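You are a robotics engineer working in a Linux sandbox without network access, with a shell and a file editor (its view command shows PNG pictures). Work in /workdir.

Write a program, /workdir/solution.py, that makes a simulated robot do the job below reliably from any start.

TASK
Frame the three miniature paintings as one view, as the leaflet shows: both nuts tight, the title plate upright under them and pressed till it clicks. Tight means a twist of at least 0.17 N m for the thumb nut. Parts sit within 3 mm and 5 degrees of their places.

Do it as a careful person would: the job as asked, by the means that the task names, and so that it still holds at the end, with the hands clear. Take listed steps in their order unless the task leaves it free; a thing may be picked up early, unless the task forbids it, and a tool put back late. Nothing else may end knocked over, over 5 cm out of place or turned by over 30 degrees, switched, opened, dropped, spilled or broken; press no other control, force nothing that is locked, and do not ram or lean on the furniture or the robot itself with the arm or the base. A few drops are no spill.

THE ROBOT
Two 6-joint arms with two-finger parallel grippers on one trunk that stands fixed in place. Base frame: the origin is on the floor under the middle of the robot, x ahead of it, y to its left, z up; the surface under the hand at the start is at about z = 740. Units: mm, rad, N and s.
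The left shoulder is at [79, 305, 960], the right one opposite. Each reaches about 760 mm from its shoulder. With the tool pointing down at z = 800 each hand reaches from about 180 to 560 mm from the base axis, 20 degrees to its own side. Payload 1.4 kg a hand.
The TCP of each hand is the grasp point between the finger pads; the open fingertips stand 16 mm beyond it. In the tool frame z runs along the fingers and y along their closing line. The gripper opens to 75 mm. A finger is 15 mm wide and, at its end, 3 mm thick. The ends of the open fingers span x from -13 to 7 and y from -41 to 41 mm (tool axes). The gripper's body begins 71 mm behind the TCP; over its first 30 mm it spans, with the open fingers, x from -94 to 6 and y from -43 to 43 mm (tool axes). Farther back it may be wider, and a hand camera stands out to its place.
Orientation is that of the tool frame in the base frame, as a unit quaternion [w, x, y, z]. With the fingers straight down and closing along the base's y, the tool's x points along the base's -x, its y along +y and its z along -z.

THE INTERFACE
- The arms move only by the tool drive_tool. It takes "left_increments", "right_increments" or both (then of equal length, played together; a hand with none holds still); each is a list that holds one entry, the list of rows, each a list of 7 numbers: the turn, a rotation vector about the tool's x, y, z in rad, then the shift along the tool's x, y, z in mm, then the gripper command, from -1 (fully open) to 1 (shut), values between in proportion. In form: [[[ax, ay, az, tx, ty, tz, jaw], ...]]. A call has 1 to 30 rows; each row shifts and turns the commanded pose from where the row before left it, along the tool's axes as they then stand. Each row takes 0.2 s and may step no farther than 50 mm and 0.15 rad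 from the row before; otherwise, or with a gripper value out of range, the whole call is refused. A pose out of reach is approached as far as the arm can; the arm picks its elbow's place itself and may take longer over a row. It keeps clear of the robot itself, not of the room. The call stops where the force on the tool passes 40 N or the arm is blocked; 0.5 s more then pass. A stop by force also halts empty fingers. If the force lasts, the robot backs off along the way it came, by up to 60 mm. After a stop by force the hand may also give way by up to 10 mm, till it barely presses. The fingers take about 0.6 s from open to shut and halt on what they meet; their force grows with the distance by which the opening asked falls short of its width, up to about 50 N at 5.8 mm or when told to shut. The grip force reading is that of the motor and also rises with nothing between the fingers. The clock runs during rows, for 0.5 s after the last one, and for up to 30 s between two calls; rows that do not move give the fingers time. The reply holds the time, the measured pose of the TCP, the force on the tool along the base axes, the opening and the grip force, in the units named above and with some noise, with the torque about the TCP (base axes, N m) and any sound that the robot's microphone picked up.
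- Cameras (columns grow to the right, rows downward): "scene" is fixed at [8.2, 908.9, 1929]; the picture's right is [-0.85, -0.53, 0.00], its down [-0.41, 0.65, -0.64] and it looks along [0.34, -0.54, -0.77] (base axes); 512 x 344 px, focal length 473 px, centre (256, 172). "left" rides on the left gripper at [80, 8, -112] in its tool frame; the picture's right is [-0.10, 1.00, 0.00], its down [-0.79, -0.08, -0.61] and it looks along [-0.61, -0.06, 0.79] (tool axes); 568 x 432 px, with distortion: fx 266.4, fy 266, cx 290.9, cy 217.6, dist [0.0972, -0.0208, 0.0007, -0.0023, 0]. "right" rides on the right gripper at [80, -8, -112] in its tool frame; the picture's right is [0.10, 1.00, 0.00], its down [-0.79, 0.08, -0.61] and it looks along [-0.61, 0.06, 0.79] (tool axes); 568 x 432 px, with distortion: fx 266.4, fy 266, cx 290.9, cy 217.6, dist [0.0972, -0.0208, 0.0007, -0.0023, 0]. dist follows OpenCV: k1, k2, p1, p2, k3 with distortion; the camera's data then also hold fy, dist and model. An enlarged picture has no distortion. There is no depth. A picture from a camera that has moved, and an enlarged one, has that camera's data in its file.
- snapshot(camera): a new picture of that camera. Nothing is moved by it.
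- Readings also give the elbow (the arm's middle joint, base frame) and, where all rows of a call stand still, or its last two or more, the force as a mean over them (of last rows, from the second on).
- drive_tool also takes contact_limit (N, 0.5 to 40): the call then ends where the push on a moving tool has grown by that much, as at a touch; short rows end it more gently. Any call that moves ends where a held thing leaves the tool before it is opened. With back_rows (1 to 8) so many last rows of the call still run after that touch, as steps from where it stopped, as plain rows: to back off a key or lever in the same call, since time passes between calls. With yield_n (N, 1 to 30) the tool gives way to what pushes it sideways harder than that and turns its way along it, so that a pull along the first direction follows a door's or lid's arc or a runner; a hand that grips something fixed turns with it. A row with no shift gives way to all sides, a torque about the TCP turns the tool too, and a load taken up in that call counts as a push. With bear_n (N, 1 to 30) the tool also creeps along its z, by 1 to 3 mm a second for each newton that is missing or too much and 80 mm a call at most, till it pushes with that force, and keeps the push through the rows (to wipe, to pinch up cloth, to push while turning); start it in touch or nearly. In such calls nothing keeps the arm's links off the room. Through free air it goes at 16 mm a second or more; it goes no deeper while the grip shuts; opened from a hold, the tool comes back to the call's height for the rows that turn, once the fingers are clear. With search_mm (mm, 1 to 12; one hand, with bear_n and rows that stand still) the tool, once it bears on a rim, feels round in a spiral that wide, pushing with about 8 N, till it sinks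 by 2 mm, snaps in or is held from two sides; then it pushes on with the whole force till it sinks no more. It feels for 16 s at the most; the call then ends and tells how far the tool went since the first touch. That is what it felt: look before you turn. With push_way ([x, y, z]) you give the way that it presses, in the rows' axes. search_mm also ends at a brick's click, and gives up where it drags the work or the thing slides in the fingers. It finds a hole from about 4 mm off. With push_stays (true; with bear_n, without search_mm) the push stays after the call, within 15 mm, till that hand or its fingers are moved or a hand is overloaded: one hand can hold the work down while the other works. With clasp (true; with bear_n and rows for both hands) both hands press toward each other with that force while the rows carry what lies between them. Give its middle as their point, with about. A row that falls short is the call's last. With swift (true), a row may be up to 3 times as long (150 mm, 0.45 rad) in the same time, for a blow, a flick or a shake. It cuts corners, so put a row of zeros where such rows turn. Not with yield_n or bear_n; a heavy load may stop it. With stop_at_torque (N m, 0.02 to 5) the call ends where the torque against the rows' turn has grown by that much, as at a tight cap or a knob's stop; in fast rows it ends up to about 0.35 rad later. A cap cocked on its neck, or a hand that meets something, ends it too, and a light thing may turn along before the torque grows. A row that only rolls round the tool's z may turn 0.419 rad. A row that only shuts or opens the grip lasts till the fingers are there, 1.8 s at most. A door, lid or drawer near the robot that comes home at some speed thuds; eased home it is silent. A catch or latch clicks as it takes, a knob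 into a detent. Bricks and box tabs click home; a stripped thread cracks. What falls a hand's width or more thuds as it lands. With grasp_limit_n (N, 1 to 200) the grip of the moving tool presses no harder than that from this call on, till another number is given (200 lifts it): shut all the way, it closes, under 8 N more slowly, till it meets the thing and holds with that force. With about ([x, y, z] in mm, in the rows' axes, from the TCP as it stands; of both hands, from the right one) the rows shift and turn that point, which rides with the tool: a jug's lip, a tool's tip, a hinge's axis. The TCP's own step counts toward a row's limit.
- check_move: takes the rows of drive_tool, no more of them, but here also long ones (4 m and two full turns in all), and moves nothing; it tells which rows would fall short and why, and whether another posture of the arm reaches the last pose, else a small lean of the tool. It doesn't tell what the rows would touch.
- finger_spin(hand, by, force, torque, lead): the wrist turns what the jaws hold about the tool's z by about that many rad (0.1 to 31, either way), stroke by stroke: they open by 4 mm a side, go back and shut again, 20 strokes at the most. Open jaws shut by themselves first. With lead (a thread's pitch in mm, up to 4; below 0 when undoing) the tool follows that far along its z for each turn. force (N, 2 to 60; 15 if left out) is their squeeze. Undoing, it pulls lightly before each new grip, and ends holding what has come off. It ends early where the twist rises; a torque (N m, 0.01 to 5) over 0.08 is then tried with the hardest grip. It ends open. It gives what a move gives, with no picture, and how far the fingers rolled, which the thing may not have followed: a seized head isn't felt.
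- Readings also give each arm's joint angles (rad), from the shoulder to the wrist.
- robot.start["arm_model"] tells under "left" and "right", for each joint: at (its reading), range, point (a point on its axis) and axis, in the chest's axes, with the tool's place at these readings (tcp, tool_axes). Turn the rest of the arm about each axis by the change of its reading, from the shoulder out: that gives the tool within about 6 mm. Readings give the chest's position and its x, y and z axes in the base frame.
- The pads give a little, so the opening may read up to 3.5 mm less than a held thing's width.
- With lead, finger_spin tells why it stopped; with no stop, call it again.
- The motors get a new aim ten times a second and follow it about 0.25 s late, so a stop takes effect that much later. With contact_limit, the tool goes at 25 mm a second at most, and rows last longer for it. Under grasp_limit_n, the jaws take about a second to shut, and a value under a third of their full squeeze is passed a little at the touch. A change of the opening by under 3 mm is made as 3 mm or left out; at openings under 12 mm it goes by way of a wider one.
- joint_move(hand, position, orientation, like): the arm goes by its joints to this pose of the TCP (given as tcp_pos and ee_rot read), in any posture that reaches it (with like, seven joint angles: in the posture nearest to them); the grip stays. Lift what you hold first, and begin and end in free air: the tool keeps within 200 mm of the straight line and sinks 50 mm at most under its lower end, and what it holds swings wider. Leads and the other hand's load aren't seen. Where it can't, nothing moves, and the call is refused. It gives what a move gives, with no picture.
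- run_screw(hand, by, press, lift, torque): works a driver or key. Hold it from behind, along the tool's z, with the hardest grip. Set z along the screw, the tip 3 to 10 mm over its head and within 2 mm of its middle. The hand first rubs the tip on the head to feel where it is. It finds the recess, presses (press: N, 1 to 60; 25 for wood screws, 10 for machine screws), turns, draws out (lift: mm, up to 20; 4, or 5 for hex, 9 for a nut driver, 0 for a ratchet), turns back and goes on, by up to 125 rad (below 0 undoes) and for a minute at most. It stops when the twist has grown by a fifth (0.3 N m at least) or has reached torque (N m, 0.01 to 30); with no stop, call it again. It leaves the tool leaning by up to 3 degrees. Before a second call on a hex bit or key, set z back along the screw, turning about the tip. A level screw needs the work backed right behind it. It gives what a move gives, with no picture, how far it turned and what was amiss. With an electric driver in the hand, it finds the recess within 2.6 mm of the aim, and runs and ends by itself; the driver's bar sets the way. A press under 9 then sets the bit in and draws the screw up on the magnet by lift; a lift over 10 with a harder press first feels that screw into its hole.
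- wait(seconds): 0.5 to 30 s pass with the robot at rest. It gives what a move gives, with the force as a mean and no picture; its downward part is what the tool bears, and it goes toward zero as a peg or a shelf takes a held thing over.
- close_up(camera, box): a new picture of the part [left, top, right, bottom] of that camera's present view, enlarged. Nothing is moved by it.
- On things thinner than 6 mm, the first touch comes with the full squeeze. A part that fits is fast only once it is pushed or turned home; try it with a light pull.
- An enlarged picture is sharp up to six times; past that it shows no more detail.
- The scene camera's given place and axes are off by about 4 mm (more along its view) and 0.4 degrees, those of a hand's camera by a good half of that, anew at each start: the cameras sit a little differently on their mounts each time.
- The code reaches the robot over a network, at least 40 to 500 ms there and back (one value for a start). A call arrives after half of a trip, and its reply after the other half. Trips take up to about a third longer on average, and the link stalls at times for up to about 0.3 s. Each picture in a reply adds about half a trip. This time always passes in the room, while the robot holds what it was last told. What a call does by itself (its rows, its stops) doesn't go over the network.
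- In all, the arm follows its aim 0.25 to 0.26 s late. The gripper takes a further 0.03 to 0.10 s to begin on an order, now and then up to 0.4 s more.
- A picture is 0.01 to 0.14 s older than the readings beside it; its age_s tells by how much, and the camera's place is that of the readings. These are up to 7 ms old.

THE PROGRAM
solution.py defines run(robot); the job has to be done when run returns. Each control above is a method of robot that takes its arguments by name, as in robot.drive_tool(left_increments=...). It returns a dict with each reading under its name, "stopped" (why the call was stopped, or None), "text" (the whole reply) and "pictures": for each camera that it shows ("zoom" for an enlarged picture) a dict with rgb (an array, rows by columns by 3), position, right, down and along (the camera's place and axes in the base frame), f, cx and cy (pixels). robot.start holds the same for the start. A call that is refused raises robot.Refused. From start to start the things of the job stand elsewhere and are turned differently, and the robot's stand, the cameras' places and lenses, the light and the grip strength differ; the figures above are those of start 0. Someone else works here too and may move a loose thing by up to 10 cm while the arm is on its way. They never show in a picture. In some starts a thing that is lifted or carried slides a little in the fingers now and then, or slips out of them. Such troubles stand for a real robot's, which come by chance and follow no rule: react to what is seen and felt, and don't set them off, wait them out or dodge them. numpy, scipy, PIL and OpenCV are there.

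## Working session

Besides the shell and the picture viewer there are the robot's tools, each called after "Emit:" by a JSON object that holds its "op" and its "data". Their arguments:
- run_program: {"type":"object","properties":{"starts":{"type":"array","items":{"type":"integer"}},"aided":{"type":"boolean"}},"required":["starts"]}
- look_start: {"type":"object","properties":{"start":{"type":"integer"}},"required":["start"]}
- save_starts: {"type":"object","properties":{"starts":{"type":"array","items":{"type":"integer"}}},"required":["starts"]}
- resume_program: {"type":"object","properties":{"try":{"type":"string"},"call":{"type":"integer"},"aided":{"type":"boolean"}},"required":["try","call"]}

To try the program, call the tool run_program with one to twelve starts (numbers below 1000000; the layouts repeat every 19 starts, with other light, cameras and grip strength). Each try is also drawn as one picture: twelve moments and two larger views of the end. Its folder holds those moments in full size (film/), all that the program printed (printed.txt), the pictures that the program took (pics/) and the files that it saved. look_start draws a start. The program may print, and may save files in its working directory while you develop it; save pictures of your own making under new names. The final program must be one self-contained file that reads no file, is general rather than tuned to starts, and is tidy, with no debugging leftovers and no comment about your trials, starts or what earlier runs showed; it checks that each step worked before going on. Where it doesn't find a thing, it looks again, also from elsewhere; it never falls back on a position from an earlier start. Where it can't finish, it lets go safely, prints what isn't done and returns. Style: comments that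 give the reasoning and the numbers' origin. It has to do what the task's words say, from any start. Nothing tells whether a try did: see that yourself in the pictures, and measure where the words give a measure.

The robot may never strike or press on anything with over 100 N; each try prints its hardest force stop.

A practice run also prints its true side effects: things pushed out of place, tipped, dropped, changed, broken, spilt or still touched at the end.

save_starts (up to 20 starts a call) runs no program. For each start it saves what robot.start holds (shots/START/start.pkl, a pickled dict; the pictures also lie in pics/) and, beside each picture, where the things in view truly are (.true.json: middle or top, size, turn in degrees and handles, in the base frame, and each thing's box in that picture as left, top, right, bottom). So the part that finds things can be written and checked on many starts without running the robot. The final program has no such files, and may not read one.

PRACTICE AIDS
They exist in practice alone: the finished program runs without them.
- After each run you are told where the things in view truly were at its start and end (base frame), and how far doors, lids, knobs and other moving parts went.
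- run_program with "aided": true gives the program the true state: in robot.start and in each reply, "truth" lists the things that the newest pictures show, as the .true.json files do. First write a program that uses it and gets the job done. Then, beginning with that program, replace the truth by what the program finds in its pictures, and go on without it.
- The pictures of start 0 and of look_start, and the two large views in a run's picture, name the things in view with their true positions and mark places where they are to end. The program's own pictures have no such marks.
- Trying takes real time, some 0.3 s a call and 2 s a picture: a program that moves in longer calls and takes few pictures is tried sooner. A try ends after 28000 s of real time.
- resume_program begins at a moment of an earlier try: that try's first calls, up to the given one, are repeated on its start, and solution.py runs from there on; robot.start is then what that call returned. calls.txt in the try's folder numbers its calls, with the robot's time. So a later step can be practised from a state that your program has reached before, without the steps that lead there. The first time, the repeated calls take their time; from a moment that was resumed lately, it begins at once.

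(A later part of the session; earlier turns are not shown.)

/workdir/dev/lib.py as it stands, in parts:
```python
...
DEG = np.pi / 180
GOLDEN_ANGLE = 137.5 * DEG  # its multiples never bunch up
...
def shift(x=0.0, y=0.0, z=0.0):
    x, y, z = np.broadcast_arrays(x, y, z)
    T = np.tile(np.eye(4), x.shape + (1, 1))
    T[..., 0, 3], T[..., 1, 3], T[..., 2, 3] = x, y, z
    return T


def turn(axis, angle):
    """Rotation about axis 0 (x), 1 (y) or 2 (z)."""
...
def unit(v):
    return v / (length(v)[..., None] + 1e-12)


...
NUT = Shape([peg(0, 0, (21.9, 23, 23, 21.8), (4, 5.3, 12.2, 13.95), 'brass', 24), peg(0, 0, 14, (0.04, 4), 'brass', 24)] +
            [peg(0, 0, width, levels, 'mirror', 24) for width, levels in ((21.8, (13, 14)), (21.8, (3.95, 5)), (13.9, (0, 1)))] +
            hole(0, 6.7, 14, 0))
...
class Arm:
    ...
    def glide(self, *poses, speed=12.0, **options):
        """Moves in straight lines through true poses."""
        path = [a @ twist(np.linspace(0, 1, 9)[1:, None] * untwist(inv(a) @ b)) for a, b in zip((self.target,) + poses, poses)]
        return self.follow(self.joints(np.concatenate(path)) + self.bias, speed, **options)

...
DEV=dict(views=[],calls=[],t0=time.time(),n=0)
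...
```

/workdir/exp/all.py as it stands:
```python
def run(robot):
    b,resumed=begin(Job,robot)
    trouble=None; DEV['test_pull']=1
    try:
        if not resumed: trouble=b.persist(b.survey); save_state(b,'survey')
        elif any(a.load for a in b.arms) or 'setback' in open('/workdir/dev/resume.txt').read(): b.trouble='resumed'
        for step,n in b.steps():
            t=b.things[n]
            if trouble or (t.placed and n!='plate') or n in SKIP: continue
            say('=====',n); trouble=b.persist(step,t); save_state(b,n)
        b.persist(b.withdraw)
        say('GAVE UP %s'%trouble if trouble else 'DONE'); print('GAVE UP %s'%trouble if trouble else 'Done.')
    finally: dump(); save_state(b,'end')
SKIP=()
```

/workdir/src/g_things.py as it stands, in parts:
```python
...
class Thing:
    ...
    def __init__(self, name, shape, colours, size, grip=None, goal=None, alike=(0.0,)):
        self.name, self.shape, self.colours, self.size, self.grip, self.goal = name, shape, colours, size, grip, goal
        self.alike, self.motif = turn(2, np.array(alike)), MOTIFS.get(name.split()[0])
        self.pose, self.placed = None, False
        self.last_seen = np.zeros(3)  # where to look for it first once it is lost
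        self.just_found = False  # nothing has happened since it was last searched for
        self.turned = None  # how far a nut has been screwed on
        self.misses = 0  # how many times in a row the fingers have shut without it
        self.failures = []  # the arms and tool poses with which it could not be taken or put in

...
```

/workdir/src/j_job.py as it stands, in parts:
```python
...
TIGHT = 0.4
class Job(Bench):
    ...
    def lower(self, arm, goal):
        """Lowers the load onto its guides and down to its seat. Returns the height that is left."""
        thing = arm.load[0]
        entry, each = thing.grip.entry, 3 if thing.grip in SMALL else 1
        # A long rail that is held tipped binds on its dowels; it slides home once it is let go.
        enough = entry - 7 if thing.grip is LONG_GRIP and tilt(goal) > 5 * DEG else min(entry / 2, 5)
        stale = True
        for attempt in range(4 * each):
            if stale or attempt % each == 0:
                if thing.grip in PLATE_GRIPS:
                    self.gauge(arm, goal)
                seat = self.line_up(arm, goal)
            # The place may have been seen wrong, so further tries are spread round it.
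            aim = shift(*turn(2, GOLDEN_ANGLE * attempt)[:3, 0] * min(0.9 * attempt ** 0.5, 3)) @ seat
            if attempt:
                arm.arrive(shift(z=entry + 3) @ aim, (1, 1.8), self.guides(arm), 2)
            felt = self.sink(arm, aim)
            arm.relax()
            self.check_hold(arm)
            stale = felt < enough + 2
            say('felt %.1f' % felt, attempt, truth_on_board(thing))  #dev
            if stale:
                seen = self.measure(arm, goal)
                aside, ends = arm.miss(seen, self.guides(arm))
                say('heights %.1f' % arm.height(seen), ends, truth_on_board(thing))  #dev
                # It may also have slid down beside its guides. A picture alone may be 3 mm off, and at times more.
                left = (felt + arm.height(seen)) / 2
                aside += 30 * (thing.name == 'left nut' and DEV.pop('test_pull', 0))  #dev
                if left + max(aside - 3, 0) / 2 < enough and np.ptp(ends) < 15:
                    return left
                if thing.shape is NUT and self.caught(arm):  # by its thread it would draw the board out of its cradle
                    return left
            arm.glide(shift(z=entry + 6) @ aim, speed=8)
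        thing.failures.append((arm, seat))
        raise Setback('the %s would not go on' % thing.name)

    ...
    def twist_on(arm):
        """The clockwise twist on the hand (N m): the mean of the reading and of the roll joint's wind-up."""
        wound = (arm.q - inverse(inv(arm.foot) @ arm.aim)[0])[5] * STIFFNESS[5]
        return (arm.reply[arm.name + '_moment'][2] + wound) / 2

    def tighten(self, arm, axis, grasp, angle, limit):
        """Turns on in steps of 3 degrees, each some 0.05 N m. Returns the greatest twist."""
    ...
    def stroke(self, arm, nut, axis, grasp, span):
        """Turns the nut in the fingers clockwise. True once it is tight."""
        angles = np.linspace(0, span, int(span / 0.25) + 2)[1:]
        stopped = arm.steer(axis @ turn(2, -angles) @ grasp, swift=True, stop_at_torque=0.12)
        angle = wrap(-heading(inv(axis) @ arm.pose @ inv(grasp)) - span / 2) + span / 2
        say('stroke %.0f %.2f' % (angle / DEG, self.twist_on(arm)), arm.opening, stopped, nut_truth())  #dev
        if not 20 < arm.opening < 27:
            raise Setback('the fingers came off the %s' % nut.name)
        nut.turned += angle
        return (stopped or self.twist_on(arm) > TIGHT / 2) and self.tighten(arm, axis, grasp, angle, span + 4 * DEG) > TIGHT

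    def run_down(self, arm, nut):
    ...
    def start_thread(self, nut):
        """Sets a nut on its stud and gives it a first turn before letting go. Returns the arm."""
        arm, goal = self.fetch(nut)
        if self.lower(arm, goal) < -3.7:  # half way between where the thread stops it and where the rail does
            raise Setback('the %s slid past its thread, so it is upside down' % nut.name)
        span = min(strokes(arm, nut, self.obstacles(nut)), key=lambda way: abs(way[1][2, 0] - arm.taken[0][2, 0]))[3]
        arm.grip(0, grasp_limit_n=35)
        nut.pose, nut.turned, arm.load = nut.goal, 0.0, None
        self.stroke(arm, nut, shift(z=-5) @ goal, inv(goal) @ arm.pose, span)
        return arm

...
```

```bash
cd /workdir; for r in 201 207 211; do echo "== $r"; grep -B9 "SETBACK the fingers\|SETBACK the plate" runs/042_start$r/log.txt | grep -v route | cut -c1-190; done
```

```text
== 201
1026 #295 STATE right rail
1026 #295 ===== left nut
1026 #295 PLAN left nut ('left', True, '1.7', '[-0.0 -1.6 20.8 | -180.0 15.0 -90.0]', '[-140.0 0.0 40.8 | 0.0 0.0 36.0]')
1035 #298 look left nut 0.45 95 [3.4 1.8 0.4 | -0.6 0.0 -6.3]
1038 #299 arrive [-0.57  0.64  2.78] 0.9
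1039 #300 arrive [ 0.75 -0.24 -1.16] 0.8
1042 #302 gripped left nut 0.0 [-0.89  2.01  1.21]
1042 #302 SETBACK the fingers missed the left nut 
--
1222 #358 back [ 0.48 -0.12 -0.55]
1242 #360 stroke 156 0.08 22.8 None [([479.0, -10.0, 785.0], -107.0, 0)]
1249 #362 back [-0.38 -1.17 -0.58]
1270 #364 stroke 156 0.03 22.8 None [([479.0, -10.0, 785.0], 97.0, 0)]
1277 #366 back [ 2.07 -1.01  2.98]
1280 #367 arrive [ 0.41 -1.27 -2.53] 1.3
1283 #368 arrive [0.82 0.52 3.69] 1.0
1285 #369 arrive [ 0.32  0.01 -0.14] 0.3
1300 #371 stroke 156 0.09 0.0 None [([480.0, -10.0, 785.0], 96.0, 0)]
1300 #371 SETBACK the fingers came off the left nut 
--
1586 #429 ===== right nut
1586 #429 PLAN right nut ('left', False, '4.9', '[-1.6 -6.1 19.9 | -180.0 45.0 -105.0]', '[-240.0 -90.0 0.1 | 0.0 0.0 40.0]')
1602 #432 look right nut 0.57 136 [0.9 -3.0 -0.2 | 0.0 -0.3 1.0]
1604 #433 arrive [4.18 1.76 6.74] 4.5
1607 #434 arrive [ 0.63 -1.69 -2.15] 1.8
1609 #435 arrive [-0.35 -0.17  2.58] 0.4
1611 #437 gripped right nut 0.0 [-0.21 -0.3  -0.42]
1611 #437 SETBACK the fingers missed the right nut 
== 207
2110 #580 stroke 5 -0.10 22.1 stopped in row 2 (left hand): the torque grew by the amount asked; the commanded pose is now the measured one [([479.0, -140.0, 782.0], 106.0, 0), ([480.0, 140.
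2122 #585 STOP left stopped in row 1 (left hand): the held thing left the tool; the commanded pose is now the measured one
2122 #585 TEXT ['stopped in row 1 (left hand): the held thing left the tool; the commanded pose is now the measured one']
2122 #585 tighten [0.   0.2  0.23 0.22 0.04] 0.0
2126 #587 back [0.06 1.66 5.01]
2129 #588 arrive [-1.12  0.83  1.78] 1.4
2135 #590 STOP left stopped in row 2 (left hand): the torque grew by the amount asked; the commanded pose is now the measured one
2135 #590 TEXT ['stopped in row 2 (left hand): the torque grew by the amount asked; the commanded pose is now the measured one']
2135 #590 stroke 6 -0.02 9.6 stopped in row 2 (left hand): the torque grew by the amount asked; the commanded pose is now the measured one [([480.0, -140.0, 782.0], 106.0, 0), ([481.0, 140.0
2135 #590 SETBACK the fingers came off the right nut 
--
2588 #717 to goal [-1.9 -4.7 5.6 | -0.7 -0.1 -0.6]
2588 #717 heights 5.6 [5.56 5.63] TRUE [-2.  -4.   6.2] yaw -91.0 tilt 1
2592 #719 held 0.70 40 0 [-1.6 -0.2 -1.6 | 0.0 -0.1 0.0]
2594 #720 board 0.51 225 [0.6 -0.5 -0.3 | -0.1 -0.1 -0.0] [225, 223]
2594 #720 to goal [-8.2 -5.5 1.8 | -0.8 -0.5 -0.3]
2597 #721 arrive [-0.87 -1.38 -1.96] 1.6
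2606 #724 held 0.72 43 0 [-1.6 -0.2 -1.7 | 0.1 -0.3 0.1]
2607 #725 board 0.53 213 [1.5 -0.5 0.4 | -0.1 -0.1 -0.0] [212, 213]
2607 #725 gauge 0.4 below 3.0 [-3.2 -3.4 -0.4 | -0.3 -0.3 0.0] [('title plate', [423.0, -4.0, 780.0], -90.0, 1)]
2612 #728 SETBACK the plate lay too deep in the fingers 
== 211
 292 #85 look blue painting 0.60 95 [-0.2 -2.1 -0.2 | 0.1 -0.4 0.1]
 294 #86 arrive [-0.01 -1.02  2.7 ] 1.0
 295 #87 arrive [0.67 1.83 2.59] 1.9
 298 #88 arrive [ 0.05 -1.44  0.54] 1.4
 302 #90 arrive [-1.54  1.24 14.36] 2.0
 305 #91 arrive [-1.75  2.4  14.77] 3.0
 307 #92 arrive [-1.67  2.12 14.35] 2.7
 310 #93 arrive [-1.65  1.98 14.55] 2.6
 311 #94 gripped blue painting 0.0 [ 2.98 10.59 13.2 ]
 311 #94 SETBACK the fingers missed the blue painting 
```

```bash
cd /workdir; export OMP_NUM_THREADS=1 OPENBLAS_NUM_THREADS=1; grep -h "heard" runs/04*/log.txt | sed 's/.*heard/heard/' | cut -c1-50 | sort | uniq -c; cat > /tmp/e2.py <<'E'
import sys; sys.path.insert(0,'/workdir/dev'); from sub import sub
sub('src/j_job.py',
('''        stale = True
        for attempt''','''        stale, nudge = True, np.zeros(3)
        for attempt'''),
('''aim = shift(*turn(2, GOLDEN_ANGLE * attempt)[:3, 0] * min(0.9 * attempt ** 0.5, 3)) @ seat''',
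 '''aim = shift(*nudge + turn(2, GOLDEN_ANGLE * attempt)[:3, 0] * min(0.9 * attempt ** 0.5, 3)) @ seat'''),
('''                aside += 30 * (thing.name == 'left nut' and DEV.pop('test_pull', 0))  #dev
''',''),
('''            arm.glide(shift(z=entry + 6) @ aim, speed=8)
''','''            if thing.shape is NUT and felt > enough:
                # It stands on the stud, where the hand gives by 1 mm. The camera looks aslant, so a nut that
                # was seen too low was also seen too far from it, and one seen too high too near.
                nudge = unit((arm.pose @ arm.mount - arm.pose)[:3, 3] * [1, 1, 0]) * np.clip(felt - entry + 1, -2.5, 2.5)
            arm.glide(shift(z=entry + 6) @ aim, speed=8)
'''),
('''        return (stopped or self.twist_on(arm) > TIGHT / 2) and self.tighten(arm, axis, grasp, angle, span + 4 * DEG) > TIGHT
''','''        twist_reached = self.tighten(arm, axis, grasp, angle, span + 4 * DEG) if stopped or self.twist_on(arm) > TIGHT / 2 else 0
        # A weak grip slips on the nut short of that. Several readings that come near it are as sure as one that is over.
        nut.strained += twist_reached > 0.8 * TIGHT
        return twist_reached > TIGHT or nut.strained > 4
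'''),
("nut.pose, nut.turned, arm.load = nut.goal, 0.0, None","nut.pose, nut.turned, nut.strained, arm.load = nut.goal, 0.0, 0, None"))
sub('src/g_things.py',
('''        self.turned = None  # how far a nut has been screwed on
''','''        self.turned = None  # how far a nut has been screwed on
        self.strained = 0  # how many times it has stood a twist near to the one that is wanted
'''))
E
./py /tmp/e2.py; sed -i "s/; DEV\['test_pull'\]=1//" exp/all.py; ./build.py final; ./py dev/lint.py; ./build.py all;  cp -r src bak/src_043
```

```text
     31 heard: snap']
      1 heard: thud', 'stopped in row 26 (left hand): the 
unused local place force_torques
unused local side finger_hulls
unused local to_camera view
unused local marks follow
unused local both_ways all_things
unused local seat all_things
unused local motif motif_match
unused local offsets locate
unused local random guesses
unused local step guesses
unused local spread guesses
unused local fitted how_it_lies
unused local inner hand_points
unused local outer hand_points
unused local spins final_grasps
unused local wanted plan
unused local row hooks
unused local score find_board
unused local frame sight
unused local cost press
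unused globals ['INK', 'run']
attrs never stored ['CELL', 'bite', 'cant', 'entry', 'final', 'final_spots', 'floor', 'grasp', 'open', 'play', 'roll', 'spins', 'spots', 'taking', 'to']
attrs never read ['__init__']
long lines [837, 1968, 2434]
```

Emit:
{"op": "run_program", "data": {"starts": [212,213,214,215,216,217,218,224,227,230,232,243], "aided": true}}

```text
start 212: the program ran to its end; ended at 1148 s after 594 calls; force stops 0; side effects: none; picture: runs/043_start212/film.png
truly, at the start (base frame, mm): miniature painting middle [316.0, 83.0, 748.0], turned -46.0 degrees; miniature painting middle [261.0, -303.0, 748.0], turned 16.0 degrees; miniature painting middle [349.0, -44.0, 748.0], turned -142.0 degrees; marked long frame rail middle [705.0, -630.0, 750.0], turned -94.0 degrees; long frame rail middle [599.0, 240.0, 750.0], turned 81.0 degrees; short frame rail middle [760.0, 166.0, 750.0], turned -95.0 degrees; short frame rail middle [471.0, -496.0, 750.0], turned 155.0 degrees; thumb nut middle [480.0, 75.0, 747.0], turned 138.0 degrees; thumb nut middle [497.0, 147.0, 747.0], turned 106.0 degrees; title plate middle [348.0, -496.0, 755.0], turned -57.0 degrees; backing board middle [480.0, -200.0, 767.0], turned -90.0 degrees; plate rest middle [348.0, -496.0, 748.0], turned -57.0 degrees
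truly, at the end (base frame, mm): miniature painting middle [480.0, -124.0, 763.0], turned -90.0 degrees; miniature painting middle [480.0, -200.0, 763.0], turned -90.0 degrees; miniature painting middle [480.0, -276.0, 763.0], turned -90.0 degrees; marked long frame rail middle [425.0, -200.0, 765.0], turned 90.0 degrees; long frame rail middle [534.0, -200.0, 765.0], turned 90.0 degrees; short frame rail middle [480.0, -60.0, 765.0], turned 0.0 degrees; short frame rail middle [479.0, -340.0, 765.0], turned 180.0 degrees; thumb nut middle [479.0, -340.0, 782.0], turned 167.0 degrees; thumb nut middle [480.0, -60.0, 782.0], turned 133.0 degrees; title plate middle [425.0, -200.0, 774.0], turned -90.0 degrees; plate rest middle [343.0, -495.0, 748.0], turned -59.0 degrees
Done.

start 213: the program ran to its end; ended at 1203 s after 626 calls; force stops 0; side effects: none; picture: runs/043_start213/film.png
truly, at the start (base frame, mm): miniature painting middle [557.0, 217.0, 748.0], turned -175.0 degrees; miniature painting middle [400.0, -404.0, 748.0], turned -108.0 degrees; miniature painting middle [486.0, 53.0, 748.0], turned -2.0 degrees; marked long frame rail middle [756.0, -561.0, 750.0], turned -106.0 degrees; long frame rail middle [461.0, 297.0, 750.0], turned -174.0 degrees; short frame rail middle [310.0, 208.0, 750.0], turned 33.0 degrees; short frame rail middle [275.0, -400.0, 750.0], turned 52.0 degrees; thumb nut middle [584.0, 86.0, 747.0], turned 3.0 degrees; thumb nut middle [472.0, -5.0, 747.0], turned -85.0 degrees; title plate middle [513.0, -594.0, 755.0], turned -63.0 degrees; backing board middle [530.0, -200.0, 767.0], turned -90.0 degrees
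truly, at the end (base frame, mm): miniature painting middle [530.0, -124.0, 763.0], turned -90.0 degrees; miniature painting middle [530.0, -201.0, 763.0], turned -90.0 degrees; miniature painting middle [530.0, -276.0, 763.0], turned -90.0 degrees; marked long frame rail middle [476.0, -200.0, 765.0], turned 90.0 degrees; long frame rail middle [584.0, -201.0, 765.0], turned 90.0 degrees; short frame rail middle [531.0, -60.0, 765.0], turned 180.0 degrees; short frame rail middle [530.0, -340.0, 765.0], turned 0.0 degrees; thumb nut middle [530.0, -60.0, 782.0], turned 2.0 degrees; thumb nut middle [530.0, -340.0, 782.0], turned -82.0 degrees; title plate middle [476.0, -200.0, 774.0], turned -90.0 degrees; plate rest middle [510.0, -591.0, 748.0], turned -63.0 degrees
Setback: the fingers missed the plate.
Done.

start 214: the program ran to its end; ended at 1281 s after 674 calls; force stops 0; side effects: none; picture: runs/043_start214/film.png
truly, at the start (base frame, mm): miniature painting middle [426.0, 232.0, 748.0], turned 179.0 degrees; miniature painting middle [400.0, -374.0, 748.0], turned -107.0 degrees; miniature painting middle [359.0, 361.0, 748.0], turned -173.0 degrees; marked long frame rail middle [765.0, -482.0, 750.0], turned -32.0 degrees; long frame rail middle [721.0, 393.0, 750.0], turned 176.0 degrees; short frame rail middle [521.0, 164.0, 750.0], turned -175.0 degrees; short frame rail middle [439.0, -289.0, 750.0], turned -10.0 degrees; thumb nut middle [750.0, 340.0, 747.0], turned 74.0 degrees; thumb nut middle [540.0, 329.0, 747.0], turned -103.0 degrees; title plate middle [507.0, -393.0, 755.0], turned -97.0 degrees; plate rest middle [507.0, -393.0, 748.0], turned -97.0 degrees; backing board middle [530.0, -100.0, 767.0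], turned -90.0 degrees
truly, at the end (base frame, mm): miniature painting middle [530.0, -24.0, 763.0], turned -90.0 degrees; miniature painting middle [530.0, -100.0, 763.0], turned -90.0 degrees; miniature painting middle [530.0, -175.0, 763.0], turned -90.0 degrees; marked long frame rail middle [476.0, -99.0, 765.0], turned 90.0 degrees; long frame rail middle [584.0, -100.0, 765.0], turned 90.0 degrees; short frame rail middle [530.0, 41.0, 765.0], turned 180.0 degrees; short frame rail middle [530.0, -239.0, 765.0], turned 0.0 degrees; thumb nut middle [530.0, 40.0, 782.0], turned 75.0 degrees; thumb nut middle [529.0, -240.0, 782.0], turned 84.0 degrees; title plate middle [476.0, -99.0, 774.0], turned -90.0 degrees; plate rest middle [505.0, -393.0, 748.0], turned -97.0 degrees
Setback: the right nut slipped out.
Done.

start 215: the program ran to its end; ended at 1077 s after 537 calls; force stops 0; side effects: none; picture: runs/043_start215/film.png
truly, at the start (base frame, mm): miniature painting middle [297.0, 70.0, 748.0], turned 145.0 degrees; miniature painting middle [250.0, -362.0, 748.0], turned 68.0 degrees; miniature painting middle [612.0, 150.0, 748.0], turned 4.0 degrees; marked long frame rail middle [528.0, -494.0, 750.0], turned 87.0 degrees; long frame rail middle [694.0, 397.0, 750.0], turned -99.0 degrees; short frame rail middle [577.0, 326.0, 750.0], turned -80.0 degrees; short frame rail middle [617.0, -408.0, 750.0], turned -108.0 degrees; thumb nut middle [299.0, 359.0, 747.0], turned -127.0 degrees; thumb nut middle [339.0, 239.0, 747.0], turned -166.0 degrees; title plate middle [469.0, -352.0, 755.0], turned -94.0 degrees; backing board middle [480.0, -50.0, 767.0], turned -90.0 degrees; plate rest middle [469.0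, -352.0, 748.0], turned -94.0 degrees
truly, at the end (base frame, mm): miniature painting middle [480.0, 26.0, 763.0], turned -90.0 degrees; miniature painting middle [480.0, -50.0, 763.0], turned -90.0 degrees; miniature painting middle [480.0, -126.0, 763.0], turned -90.0 degrees; marked long frame rail middle [426.0, -50.0, 765.0], turned -90.0 degrees; long frame rail middle [534.0, -50.0, 765.0], turned 90.0 degrees; short frame rail middle [480.0, 90.0, 765.0], turned 0.0 degrees; short frame rail middle [479.0, -190.0, 765.0], turned 0.0 degrees; thumb nut middle [480.0, 90.0, 782.0], turned -128.0 degrees; title plate middle [426.0, -50.0, 774.0], turned -90.0 degrees; plate rest middle [468.0, -352.0, 748.0], turned -94.0 degrees
Done.

start 216: the program ran to its end; ended at 942 s after 513 calls; force stops 0; side effects: none; picture: runs/043_start216/film.png
truly, at the start (base frame, mm): miniature painting middle [341.0, -60.0, 748.0], turned -127.0 degrees; miniature painting middle [337.0, -261.0, 748.0], turned -37.0 degrees; miniature painting middle [383.0, 50.0, 748.0], turned -148.0 degrees; marked long frame rail middle [598.0, -677.0, 750.0], turned -62.0 degrees; long frame rail middle [679.0, 174.0, 750.0], turned 64.0 degrees; short frame rail middle [322.0, 144.0, 750.0], turned -5.0 degrees; short frame rail middle [531.0, -462.0, 750.0], turned 5.0 degrees; thumb nut middle [627.0, -79.0, 747.0], turned 29.0 degrees; thumb nut middle [515.0, 102.0, 747.0], turned -77.0 degrees; title plate middle [312.0, -541.0, 755.0], turned -74.0 degrees; backing board middle [480.0, -200.0, 767.0], turned -90.0 degrees
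truly, at the end (base frame, mm): miniature painting middle [479.0, -125.0, 763.0], turned -90.0 degrees; miniature painting middle [479.0, -201.0, 763.0], turned -90.0 degrees; miniature painting middle [479.0, -277.0, 763.0], turned -90.0 degrees; marked long frame rail middle [425.0, -201.0, 765.0], turned 90.0 degrees; long frame rail middle [533.0, -201.0, 765.0], turned -90.0 degrees; short frame rail middle [479.0, -61.0, 765.0], turned 0.0 degrees; short frame rail middle [479.0, -341.0, 765.0], turned 0.0 degrees; thumb nut middle [479.0, -340.0, 782.0], turned 63.0 degrees; thumb nut middle [480.0, -60.0, 782.0], turned -14.0 degrees; title plate middle [425.0, -201.0, 774.0], turned -90.0 degrees; plate rest middle [311.0, -539.0, 748.0], turned -75.0 degrees
Done.

start 217: the program ran to its end; ended at 1151 s after 607 calls; force stops 0; side effects: none; picture: runs/043_start217/film.png
truly, at the start (base frame, mm): miniature painting middle [348.0, -10.0, 748.0], turned 94.0 degrees; miniature painting middle [351.0, -269.0, 748.0], turned -65.0 degrees; miniature painting middle [498.0, 444.0, 748.0], turned -86.0 degrees; marked long frame rail middle [669.0, -456.0, 750.0], turned -95.0 degrees; long frame rail middle [635.0, 344.0, 750.0], turned 99.0 degrees; short frame rail middle [766.0, 260.0, 750.0], turned -107.0 degrees; short frame rail middle [566.0, -373.0, 750.0], turned -97.0 degrees; thumb nut middle [559.0, 236.0, 747.0], turned -118.0 degrees; thumb nut middle [407.0, 358.0, 747.0], turned 2.0 degrees; backing board middle [530.0, -50.0, 767.0], turned -90.0 degrees
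truly, at the end (base frame, mm): miniature painting middle [530.0, 26.0, 763.0], turned -90.0 degrees; miniature painting middle [530.0, -50.0, 763.0], turned -90.0 degrees; miniature painting middle [530.0, -126.0, 763.0], turned -90.0 degrees; marked long frame rail middle [476.0, -49.0, 765.0], turned 90.0 degrees; long frame rail middle [584.0, -50.0, 765.0], turned 90.0 degrees; short frame rail middle [530.0, 90.0, 765.0], turned 180.0 degrees; short frame rail middle [530.0, -190.0, 765.0], turned 0.0 degrees; thumb nut middle [531.0, 90.0, 782.0], turned 43.0 degrees; title plate middle [476.0, -49.0, 774.0], turned -90.0 degrees; plate rest middle [485.0, -430.0, 748.0], turned -68.0 degrees
Setback: the fingers missed the yellow painting.
Done.

start 218: the program ran to its end; ended at 1418 s after 634 calls; force stops 0; side effects: none; picture: runs/043_start218/film.png
truly, at the start (base frame, mm): miniature painting middle [400.0, 322.0, 748.0], turned -42.0 degrees; miniature painting middle [455.0, -509.0, 748.0], turned 11.0 degrees; miniature painting middle [589.0, 366.0, 748.0], turned -114.0 degrees; marked long frame rail middle [680.0, -460.0, 750.0], turned -93.0 degrees; long frame rail middle [792.0, 241.0, 750.0], turned -147.0 degrees; short frame rail middle [355.0, -114.0, 750.0], turned -104.0 degrees; short frame rail middle [564.0, -380.0, 750.0], turned 78.0 degrees; thumb nut middle [530.0, 270.0, 747.0], turned -20.0 degrees; thumb nut middle [476.0, 151.0, 747.0], turned 4.0 degrees; title plate middle [467.0, -351.0, 755.0], turned -123.0 degrees; plate rest middle [467.0, -351.0, 748.0], turned -123.0 degrees; backing board middle [530.0, -100.0, 767.0], turned -90.0 degrees
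truly, at the end (base frame, mm): miniature painting middle [531.0, -24.0, 763.0], turned -90.0 degrees; miniature painting middle [531.0, -100.0, 763.0], turned -91.0 degrees; miniature painting middle [531.0, -176.0, 763.0], turned -90.0 degrees; marked long frame rail middle [477.0, -99.0, 765.0], turned 90.0 degrees; long frame rail middle [585.0, -100.0, 765.0], turned -90.0 degrees; short frame rail middle [531.0, 40.0, 765.0], turned 0.0 degrees; short frame rail middle [530.0, -240.0, 765.0], turned 180.0 degrees; thumb nut middle [531.0, 40.0, 782.0], turned -11.0 degrees; thumb nut middle [531.0, -240.0, 782.0], turned 35.0 degrees; title plate middle [477.0, -99.0, 774.0], turned -90.0 degrees; plate rest middle [464.0, -351.0, 748.0], turned -123.0 degrees
Done.

start 224: the program ran to its end; ended at 1106 s after 550 calls; force stops 0; side effects: none; picture: runs/043_start224/film.png
truly, at the start (base frame, mm): miniature painting middle [373.0, 78.0, 748.0], turned -53.0 degrees; miniature painting middle [518.0, -558.0, 748.0], turned -18.0 degrees; miniature painting middle [360.0, 210.0, 748.0], turned 71.0 degrees; marked long frame rail middle [596.0, -537.0, 750.0], turned -90.0 degrees; long frame rail middle [527.0, 268.0, 750.0], turned 90.0 degrees; short frame rail middle [250.0, 11.0, 750.0], turned -136.0 degrees; short frame rail middle [296.0, -461.0, 750.0], turned 146.0 degrees; thumb nut middle [461.0, 32.0, 747.0], turned -99.0 degrees; thumb nut middle [474.0, 211.0, 747.0], turned -16.0 degrees; title plate middle [473.0, -446.0, 755.0], turned -95.0 degrees; plate rest middle [473.0, -446.0, 748.0], turned -95.0 degrees; backing board middle [480.0, -200.0, 767.0], turned -90.0 degrees
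truly, at the end (base frame, mm): miniature painting middle [480.0, -124.0, 763.0], turned -90.0 degrees; miniature painting middle [480.0, -200.0, 763.0], turned -90.0 degrees; miniature painting middle [479.0, -276.0, 763.0], turned -90.0 degrees; marked long frame rail middle [426.0, -200.0, 765.0], turned 90.0 degrees; long frame rail middle [534.0, -200.0, 765.0], turned 90.0 degrees; short frame rail middle [480.0, -60.0, 765.0], turned 0.0 degrees; short frame rail middle [480.0, -340.0, 765.0], turned 180.0 degrees; thumb nut middle [479.0, -340.0, 782.0], turned -155.0 degrees; thumb nut middle [480.0, -60.0, 782.0], turned 42.0 degrees; title plate middle [426.0, -200.0, 774.0], turned -90.0 degrees; plate rest middle [468.0, -446.0, 748.0], turned -95.0 degrees
Done.

start 227: the program ran to its end; ended at 1070 s after 532 calls; force stops 0; side effects: none; picture: runs/043_start227/film.png
truly, at the start (base frame, mm): miniature painting middle [464.0, 267.0, 748.0], turned 30.0 degrees; miniature painting middle [306.0, -228.0, 748.0], turned 70.0 degrees; miniature painting middle [661.0, 181.0, 748.0], turned 100.0 degrees; marked long frame rail middle [573.0, -570.0, 750.0], turned -3.0 degrees; long frame rail middle [572.0, 292.0, 750.0], turned -78.0 degrees; short frame rail middle [321.0, 106.0, 750.0], turned -63.0 degrees; short frame rail middle [248.0, -396.0, 750.0], turned -83.0 degrees; thumb nut middle [539.0, 97.0, 747.0], turned 159.0 degrees; thumb nut middle [749.0, 261.0, 747.0], turned 83.0 degrees; title plate middle [529.0, -401.0, 755.0], turned -72.0 degrees; backing board middle [480.0, -100.0, 767.0], turned -90.0 degrees
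truly, at the end (base frame, mm): miniature painting middle [480.0, -24.0, 763.0], turned -90.0 degrees; miniature painting middle [480.0, -101.0, 763.0], turned -90.0 degrees; miniature painting middle [479.0, -176.0, 763.0], turned -90.0 degrees; marked long frame rail middle [426.0, -100.0, 765.0], turned 90.0 degrees; long frame rail middle [534.0, -101.0, 765.0], turned -90.0 degrees; short frame rail middle [480.0, 40.0, 765.0], turned 0.0 degrees; short frame rail middle [479.0, -240.0, 765.0], turned 0.0 degrees; thumb nut middle [479.0, -240.0, 782.0], turned -163.0 degrees; thumb nut middle [480.0, 40.0, 782.0], turned 122.0 degrees; title plate middle [426.0, -100.0, 774.0], turned -90.0 degrees; plate rest middle [523.0, -402.0, 748.0], turned -72.0 degrees
Done.

start 230: the program ran to its end; ended at 1181 s after 655 calls; force stops 0; side effects: none; picture: runs/043_start230/film.png
truly, at the start (base frame, mm): miniature painting middle [481.0, 230.0, 748.0], turned 11.0 degrees; miniature painting middle [700.0, -247.0, 748.0], turned 114.0 degrees; miniature painting middle [320.0, 52.0, 748.0], turned -130.0 degrees; marked long frame rail middle [762.0, -480.0, 750.0], turned -93.0 degrees; long frame rail middle [734.0, 266.0, 750.0], turned -42.0 degrees; short frame rail middle [560.0, 195.0, 750.0], turned -100.0 degrees; short frame rail middle [446.0, -357.0, 750.0], turned 2.0 degrees; thumb nut middle [583.0, 369.0, 747.0], turned -173.0 degrees; thumb nut middle [576.0, 322.0, 747.0], turned 32.0 degrees; title plate middle [355.0, -464.0, 755.0], turned -67.0 degrees; plate rest middle [355.0, -464.0, 748.0], turned -67.0 degrees
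truly, at the end (base frame, mm): miniature painting middle [531.0, -24.0, 763.0], turned -90.0 degrees; miniature painting middle [530.0, -100.0, 763.0], turned -90.0 degrees; miniature painting middle [530.0, -176.0, 763.0], turned -90.0 degrees; marked long frame rail middle [476.0, -100.0, 765.0], turned 90.0 degrees; long frame rail middle [584.0, -100.0, 765.0], turned -90.0 degrees; short frame rail middle [530.0, 40.0, 765.0], turned 0.0 degrees; short frame rail middle [530.0, -240.0, 765.0], turned 0.0 degrees; thumb nut middle [531.0, 40.0, 782.0], turned -177.0 degrees; thumb nut middle [530.0, -240.0, 782.0], turned -125.0 degrees; title plate middle [476.0, -100.0, 774.0], turned -90.0 degrees; plate rest middle [354.0, -463.0, 748.0], turned -68.0 degrees
Done.

start 232: the program ran to its end; ended at 1203 s after 609 calls; force stops 0; side effects: none; picture: runs/043_start232/film.png
truly, at the start (base frame, mm): miniature painting middle [557.0, 217.0, 748.0], turned -175.0 degrees; miniature painting middle [400.0, -404.0, 748.0], turned -108.0 degrees; miniature painting middle [486.0, 53.0, 748.0], turned -2.0 degrees; marked long frame rail middle [756.0, -561.0, 750.0], turned -106.0 degrees; long frame rail middle [461.0, 297.0, 750.0], turned -174.0 degrees; short frame rail middle [310.0, 208.0, 750.0], turned 33.0 degrees; short frame rail middle [275.0, -400.0, 750.0], turned 52.0 degrees; thumb nut middle [584.0, 86.0, 747.0], turned 3.0 degrees; thumb nut middle [472.0, -5.0, 747.0], turned -85.0 degrees; title plate middle [513.0, -594.0, 755.0], turned -63.0 degrees; backing board middle [530.0, -200.0, 767.0], turned -90.0 degrees
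truly, at the end (base frame, mm): miniature painting middle [530.0, -124.0, 763.0], turned -90.0 degrees; miniature painting middle [530.0, -200.0, 763.0], turned -90.0 degrees; miniature painting middle [529.0, -276.0, 763.0], turned -90.0 degrees; marked long frame rail middle [476.0, -200.0, 765.0], turned 90.0 degrees; long frame rail middle [584.0, -200.0, 765.0], turned 90.0 degrees; short frame rail middle [530.0, -60.0, 765.0], turned 0.0 degrees; short frame rail middle [529.0, -341.0, 765.0], turned 0.0 degrees; thumb nut middle [531.0, -60.0, 782.0], turned 97.0 degrees; thumb nut middle [529.0, -340.0, 782.0], turned -94.0 degrees; title plate middle [476.0, -200.0, 774.0], turned -90.0 degrees; plate rest middle [511.0, -591.0, 748.0], turned -63.0 degrees
Setback: the fingers missed the left nut.
Done.

start 243: the program ran to its end; ended at 1472 s after 699 calls; force stops 0; side effects: none; picture: runs/043_start243/film.png
truly, at the start (base frame, mm): miniature painting middle [373.0, 78.0, 748.0], turned -53.0 degrees; miniature painting middle [518.0, -558.0, 748.0], turned -18.0 degrees; miniature painting middle [360.0, 210.0, 748.0], turned 71.0 degrees; marked long frame rail middle [596.0, -537.0, 750.0], turned -90.0 degrees; long frame rail middle [527.0, 268.0, 750.0], turned 90.0 degrees; short frame rail middle [250.0, 11.0, 750.0], turned -136.0 degrees; short frame rail middle [296.0, -461.0, 750.0], turned 146.0 degrees; thumb nut middle [461.0, 32.0, 747.0], turned -99.0 degrees; thumb nut middle [474.0, 211.0, 747.0], turned -16.0 degrees; title plate middle [473.0, -446.0, 755.0], turned -95.0 degrees; plate rest middle [473.0, -446.0, 748.0], turned -95.0 degrees; backing board middle [480.0, -200.0, 767.0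], turned -90.0 degrees
truly, at the end (base frame, mm): miniature painting middle [480.0, -124.0, 763.0], turned -90.0 degrees; miniature painting middle [480.0, -200.0, 763.0], turned -90.0 degrees; miniature painting middle [480.0, -276.0, 763.0], turned -90.0 degrees; marked long frame rail middle [426.0, -200.0, 765.0], turned 90.0 degrees; long frame rail middle [534.0, -200.0, 765.0], turned 90.0 degrees; short frame rail middle [480.0, -60.0, 765.0], turned 0.0 degrees; short frame rail middle [479.0, -340.0, 765.0], turned 180.0 degrees; thumb nut middle [479.0, -340.0, 782.0], turned 98.0 degrees; thumb nut middle [480.0, -60.0, 782.0], turned 42.0 degrees; title plate middle [426.0, -200.0, 774.0], turned -89.0 degrees; plate rest middle [470.0, -445.0, 748.0], turned -95.0 degrees
Setback: the fingers missed the right nut.
Setback: the right nut slipped out.
Setback: the fingers missed the plate.
Done.
```

```bash
cd /workdir && ./build.py final && wc solution.py && ./py dev/lint.py; cat build.py; ls src bak
```

```text
  2447  18550 135232 solution.py
unused local place force_torques
unused local side finger_hulls
unused local to_camera view
unused local marks follow
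unused local both_ways all_things
unused local seat all_things
unused local motif motif_match
unused local offsets locate
unused local random guesses
unused local step guesses
unused local spread guesses
unused local fitted how_it_lies
unused local inner hand_points
unused local outer hand_points
unused local spins final_grasps
unused local wanted plan
unused local row hooks
unused local score find_board
unused local frame sight
unused local cost press
unused globals ['INK', 'run']
attrs never stored ['CELL', 'bite', 'cant', 'entry', 'final', 'final_spots', 'floor', 'grasp', 'open', 'play', 'roll', 'spins', 'spots', 'taking', 'to']
attrs never read ['__init__']
long lines [837, 1968, 2434]
#!/usr/bin/env python
"""build.py [final | EXPERIMENT]: joins src/*.py into solution.py; dev lines (#dev) are dropped in the final build."""
import glob,sys,re
mode=sys.argv[1] if len(sys.argv)>1 else 'dev'
text='\n\n'.join(open(f).read() for f in sorted(glob.glob('/workdir/src/*.py')))
if mode=='final': text=''.join(l for l in text.splitlines(True) if not l.rstrip().endswith('#dev'))
else:
    text+='\n\n'+open('/workdir/dev/hooks.py').read()
    if mode not in('dev','lib'): text+='\n\n'+open(f'/workdir/exp/{mode}.py').read()
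open('/workdir/dev/lib.py' if mode=='lib' else '/workdir/solution.py','w').write(text)
compile(text,'solution.py','exec')
bak:
src_028
src_031
src_032pre
src_034
src_035post
src_037post
src_040
src_041
src_042
src_043
todo_037.txt

src:
a_math.py
b_kin.py
c_vision.py
d_shapes.py
e_arm.py
f_table.py
g_things.py
h_plan.py
i_bench.py
j_job.py
k_run.py
```

```bash
cd /workdir && for n in 837 1968 2434; do sed -n "$((n-3)),$((n+3))p" solution.py; echo ------; done; grep -n -i -E "start [0-9]|trial|earlier run|debug|TODO|practice|layout|batch|#dev|open\(|imwrite|pickle|truth" solution.py
```

```text
        path = [q + lean / 2]
        if sway:
            angle, pads = np.arange(26) * 2 * np.pi / 7, shift(*apply(T, point))
            circle = shift(sway * np.cos(angle), sway * np.sin(angle)) @ pads @ turn(2, sway / 200 * np.sin(1.4 * angle)) @ inv(pads) @ T
            path = self.joints(circle) + np.linspace(0, 1, len(angle))[:, None] * lean
        return self.send(self.foot @ forward(unlocked(np.vstack([path, q + lean, q + lean]) + self.bias)))

------
        self.release(arm, 45)
        thing.last_seen = thing.pose[:3, 3]
        steady = abs(tilt(pose) - thing.grip.lays[0] * DEG) < DEG
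        thing.pose = shift(z=pose[2, 3] - thing.pose[2, 3]) @ level_frame(thing.pose) @ inv(level_frame(pose)) @ pose if steady else None

    def set_aside(self, arm):
        """Lays the load on the table, where it can be looked at and taken anew."""
------
    def steps(self):
        """The leaflet's steps, in its order."""
        names = 'yellow painting', 'blue painting', 'green painting', 'plain rail', 'marked rail', 'left rail', 'right rail'
        return [(self.put_in, name) for name in names] + [(self.screw_on, 'left nut'), (self.screw_on, 'right nut'), (self.fit_plate, 'plate')]


def run(robot):
------
477:    for batch in np.array_split(poses, len(poses) // 2000 + 1):
478:        uv = view.pixels(apply(inv(view.pose) @ batch, outline.points[some])).swapaxes(0, 1)
601:# An arm, with a model of how its readings differ from the truth. The world frame is the
```

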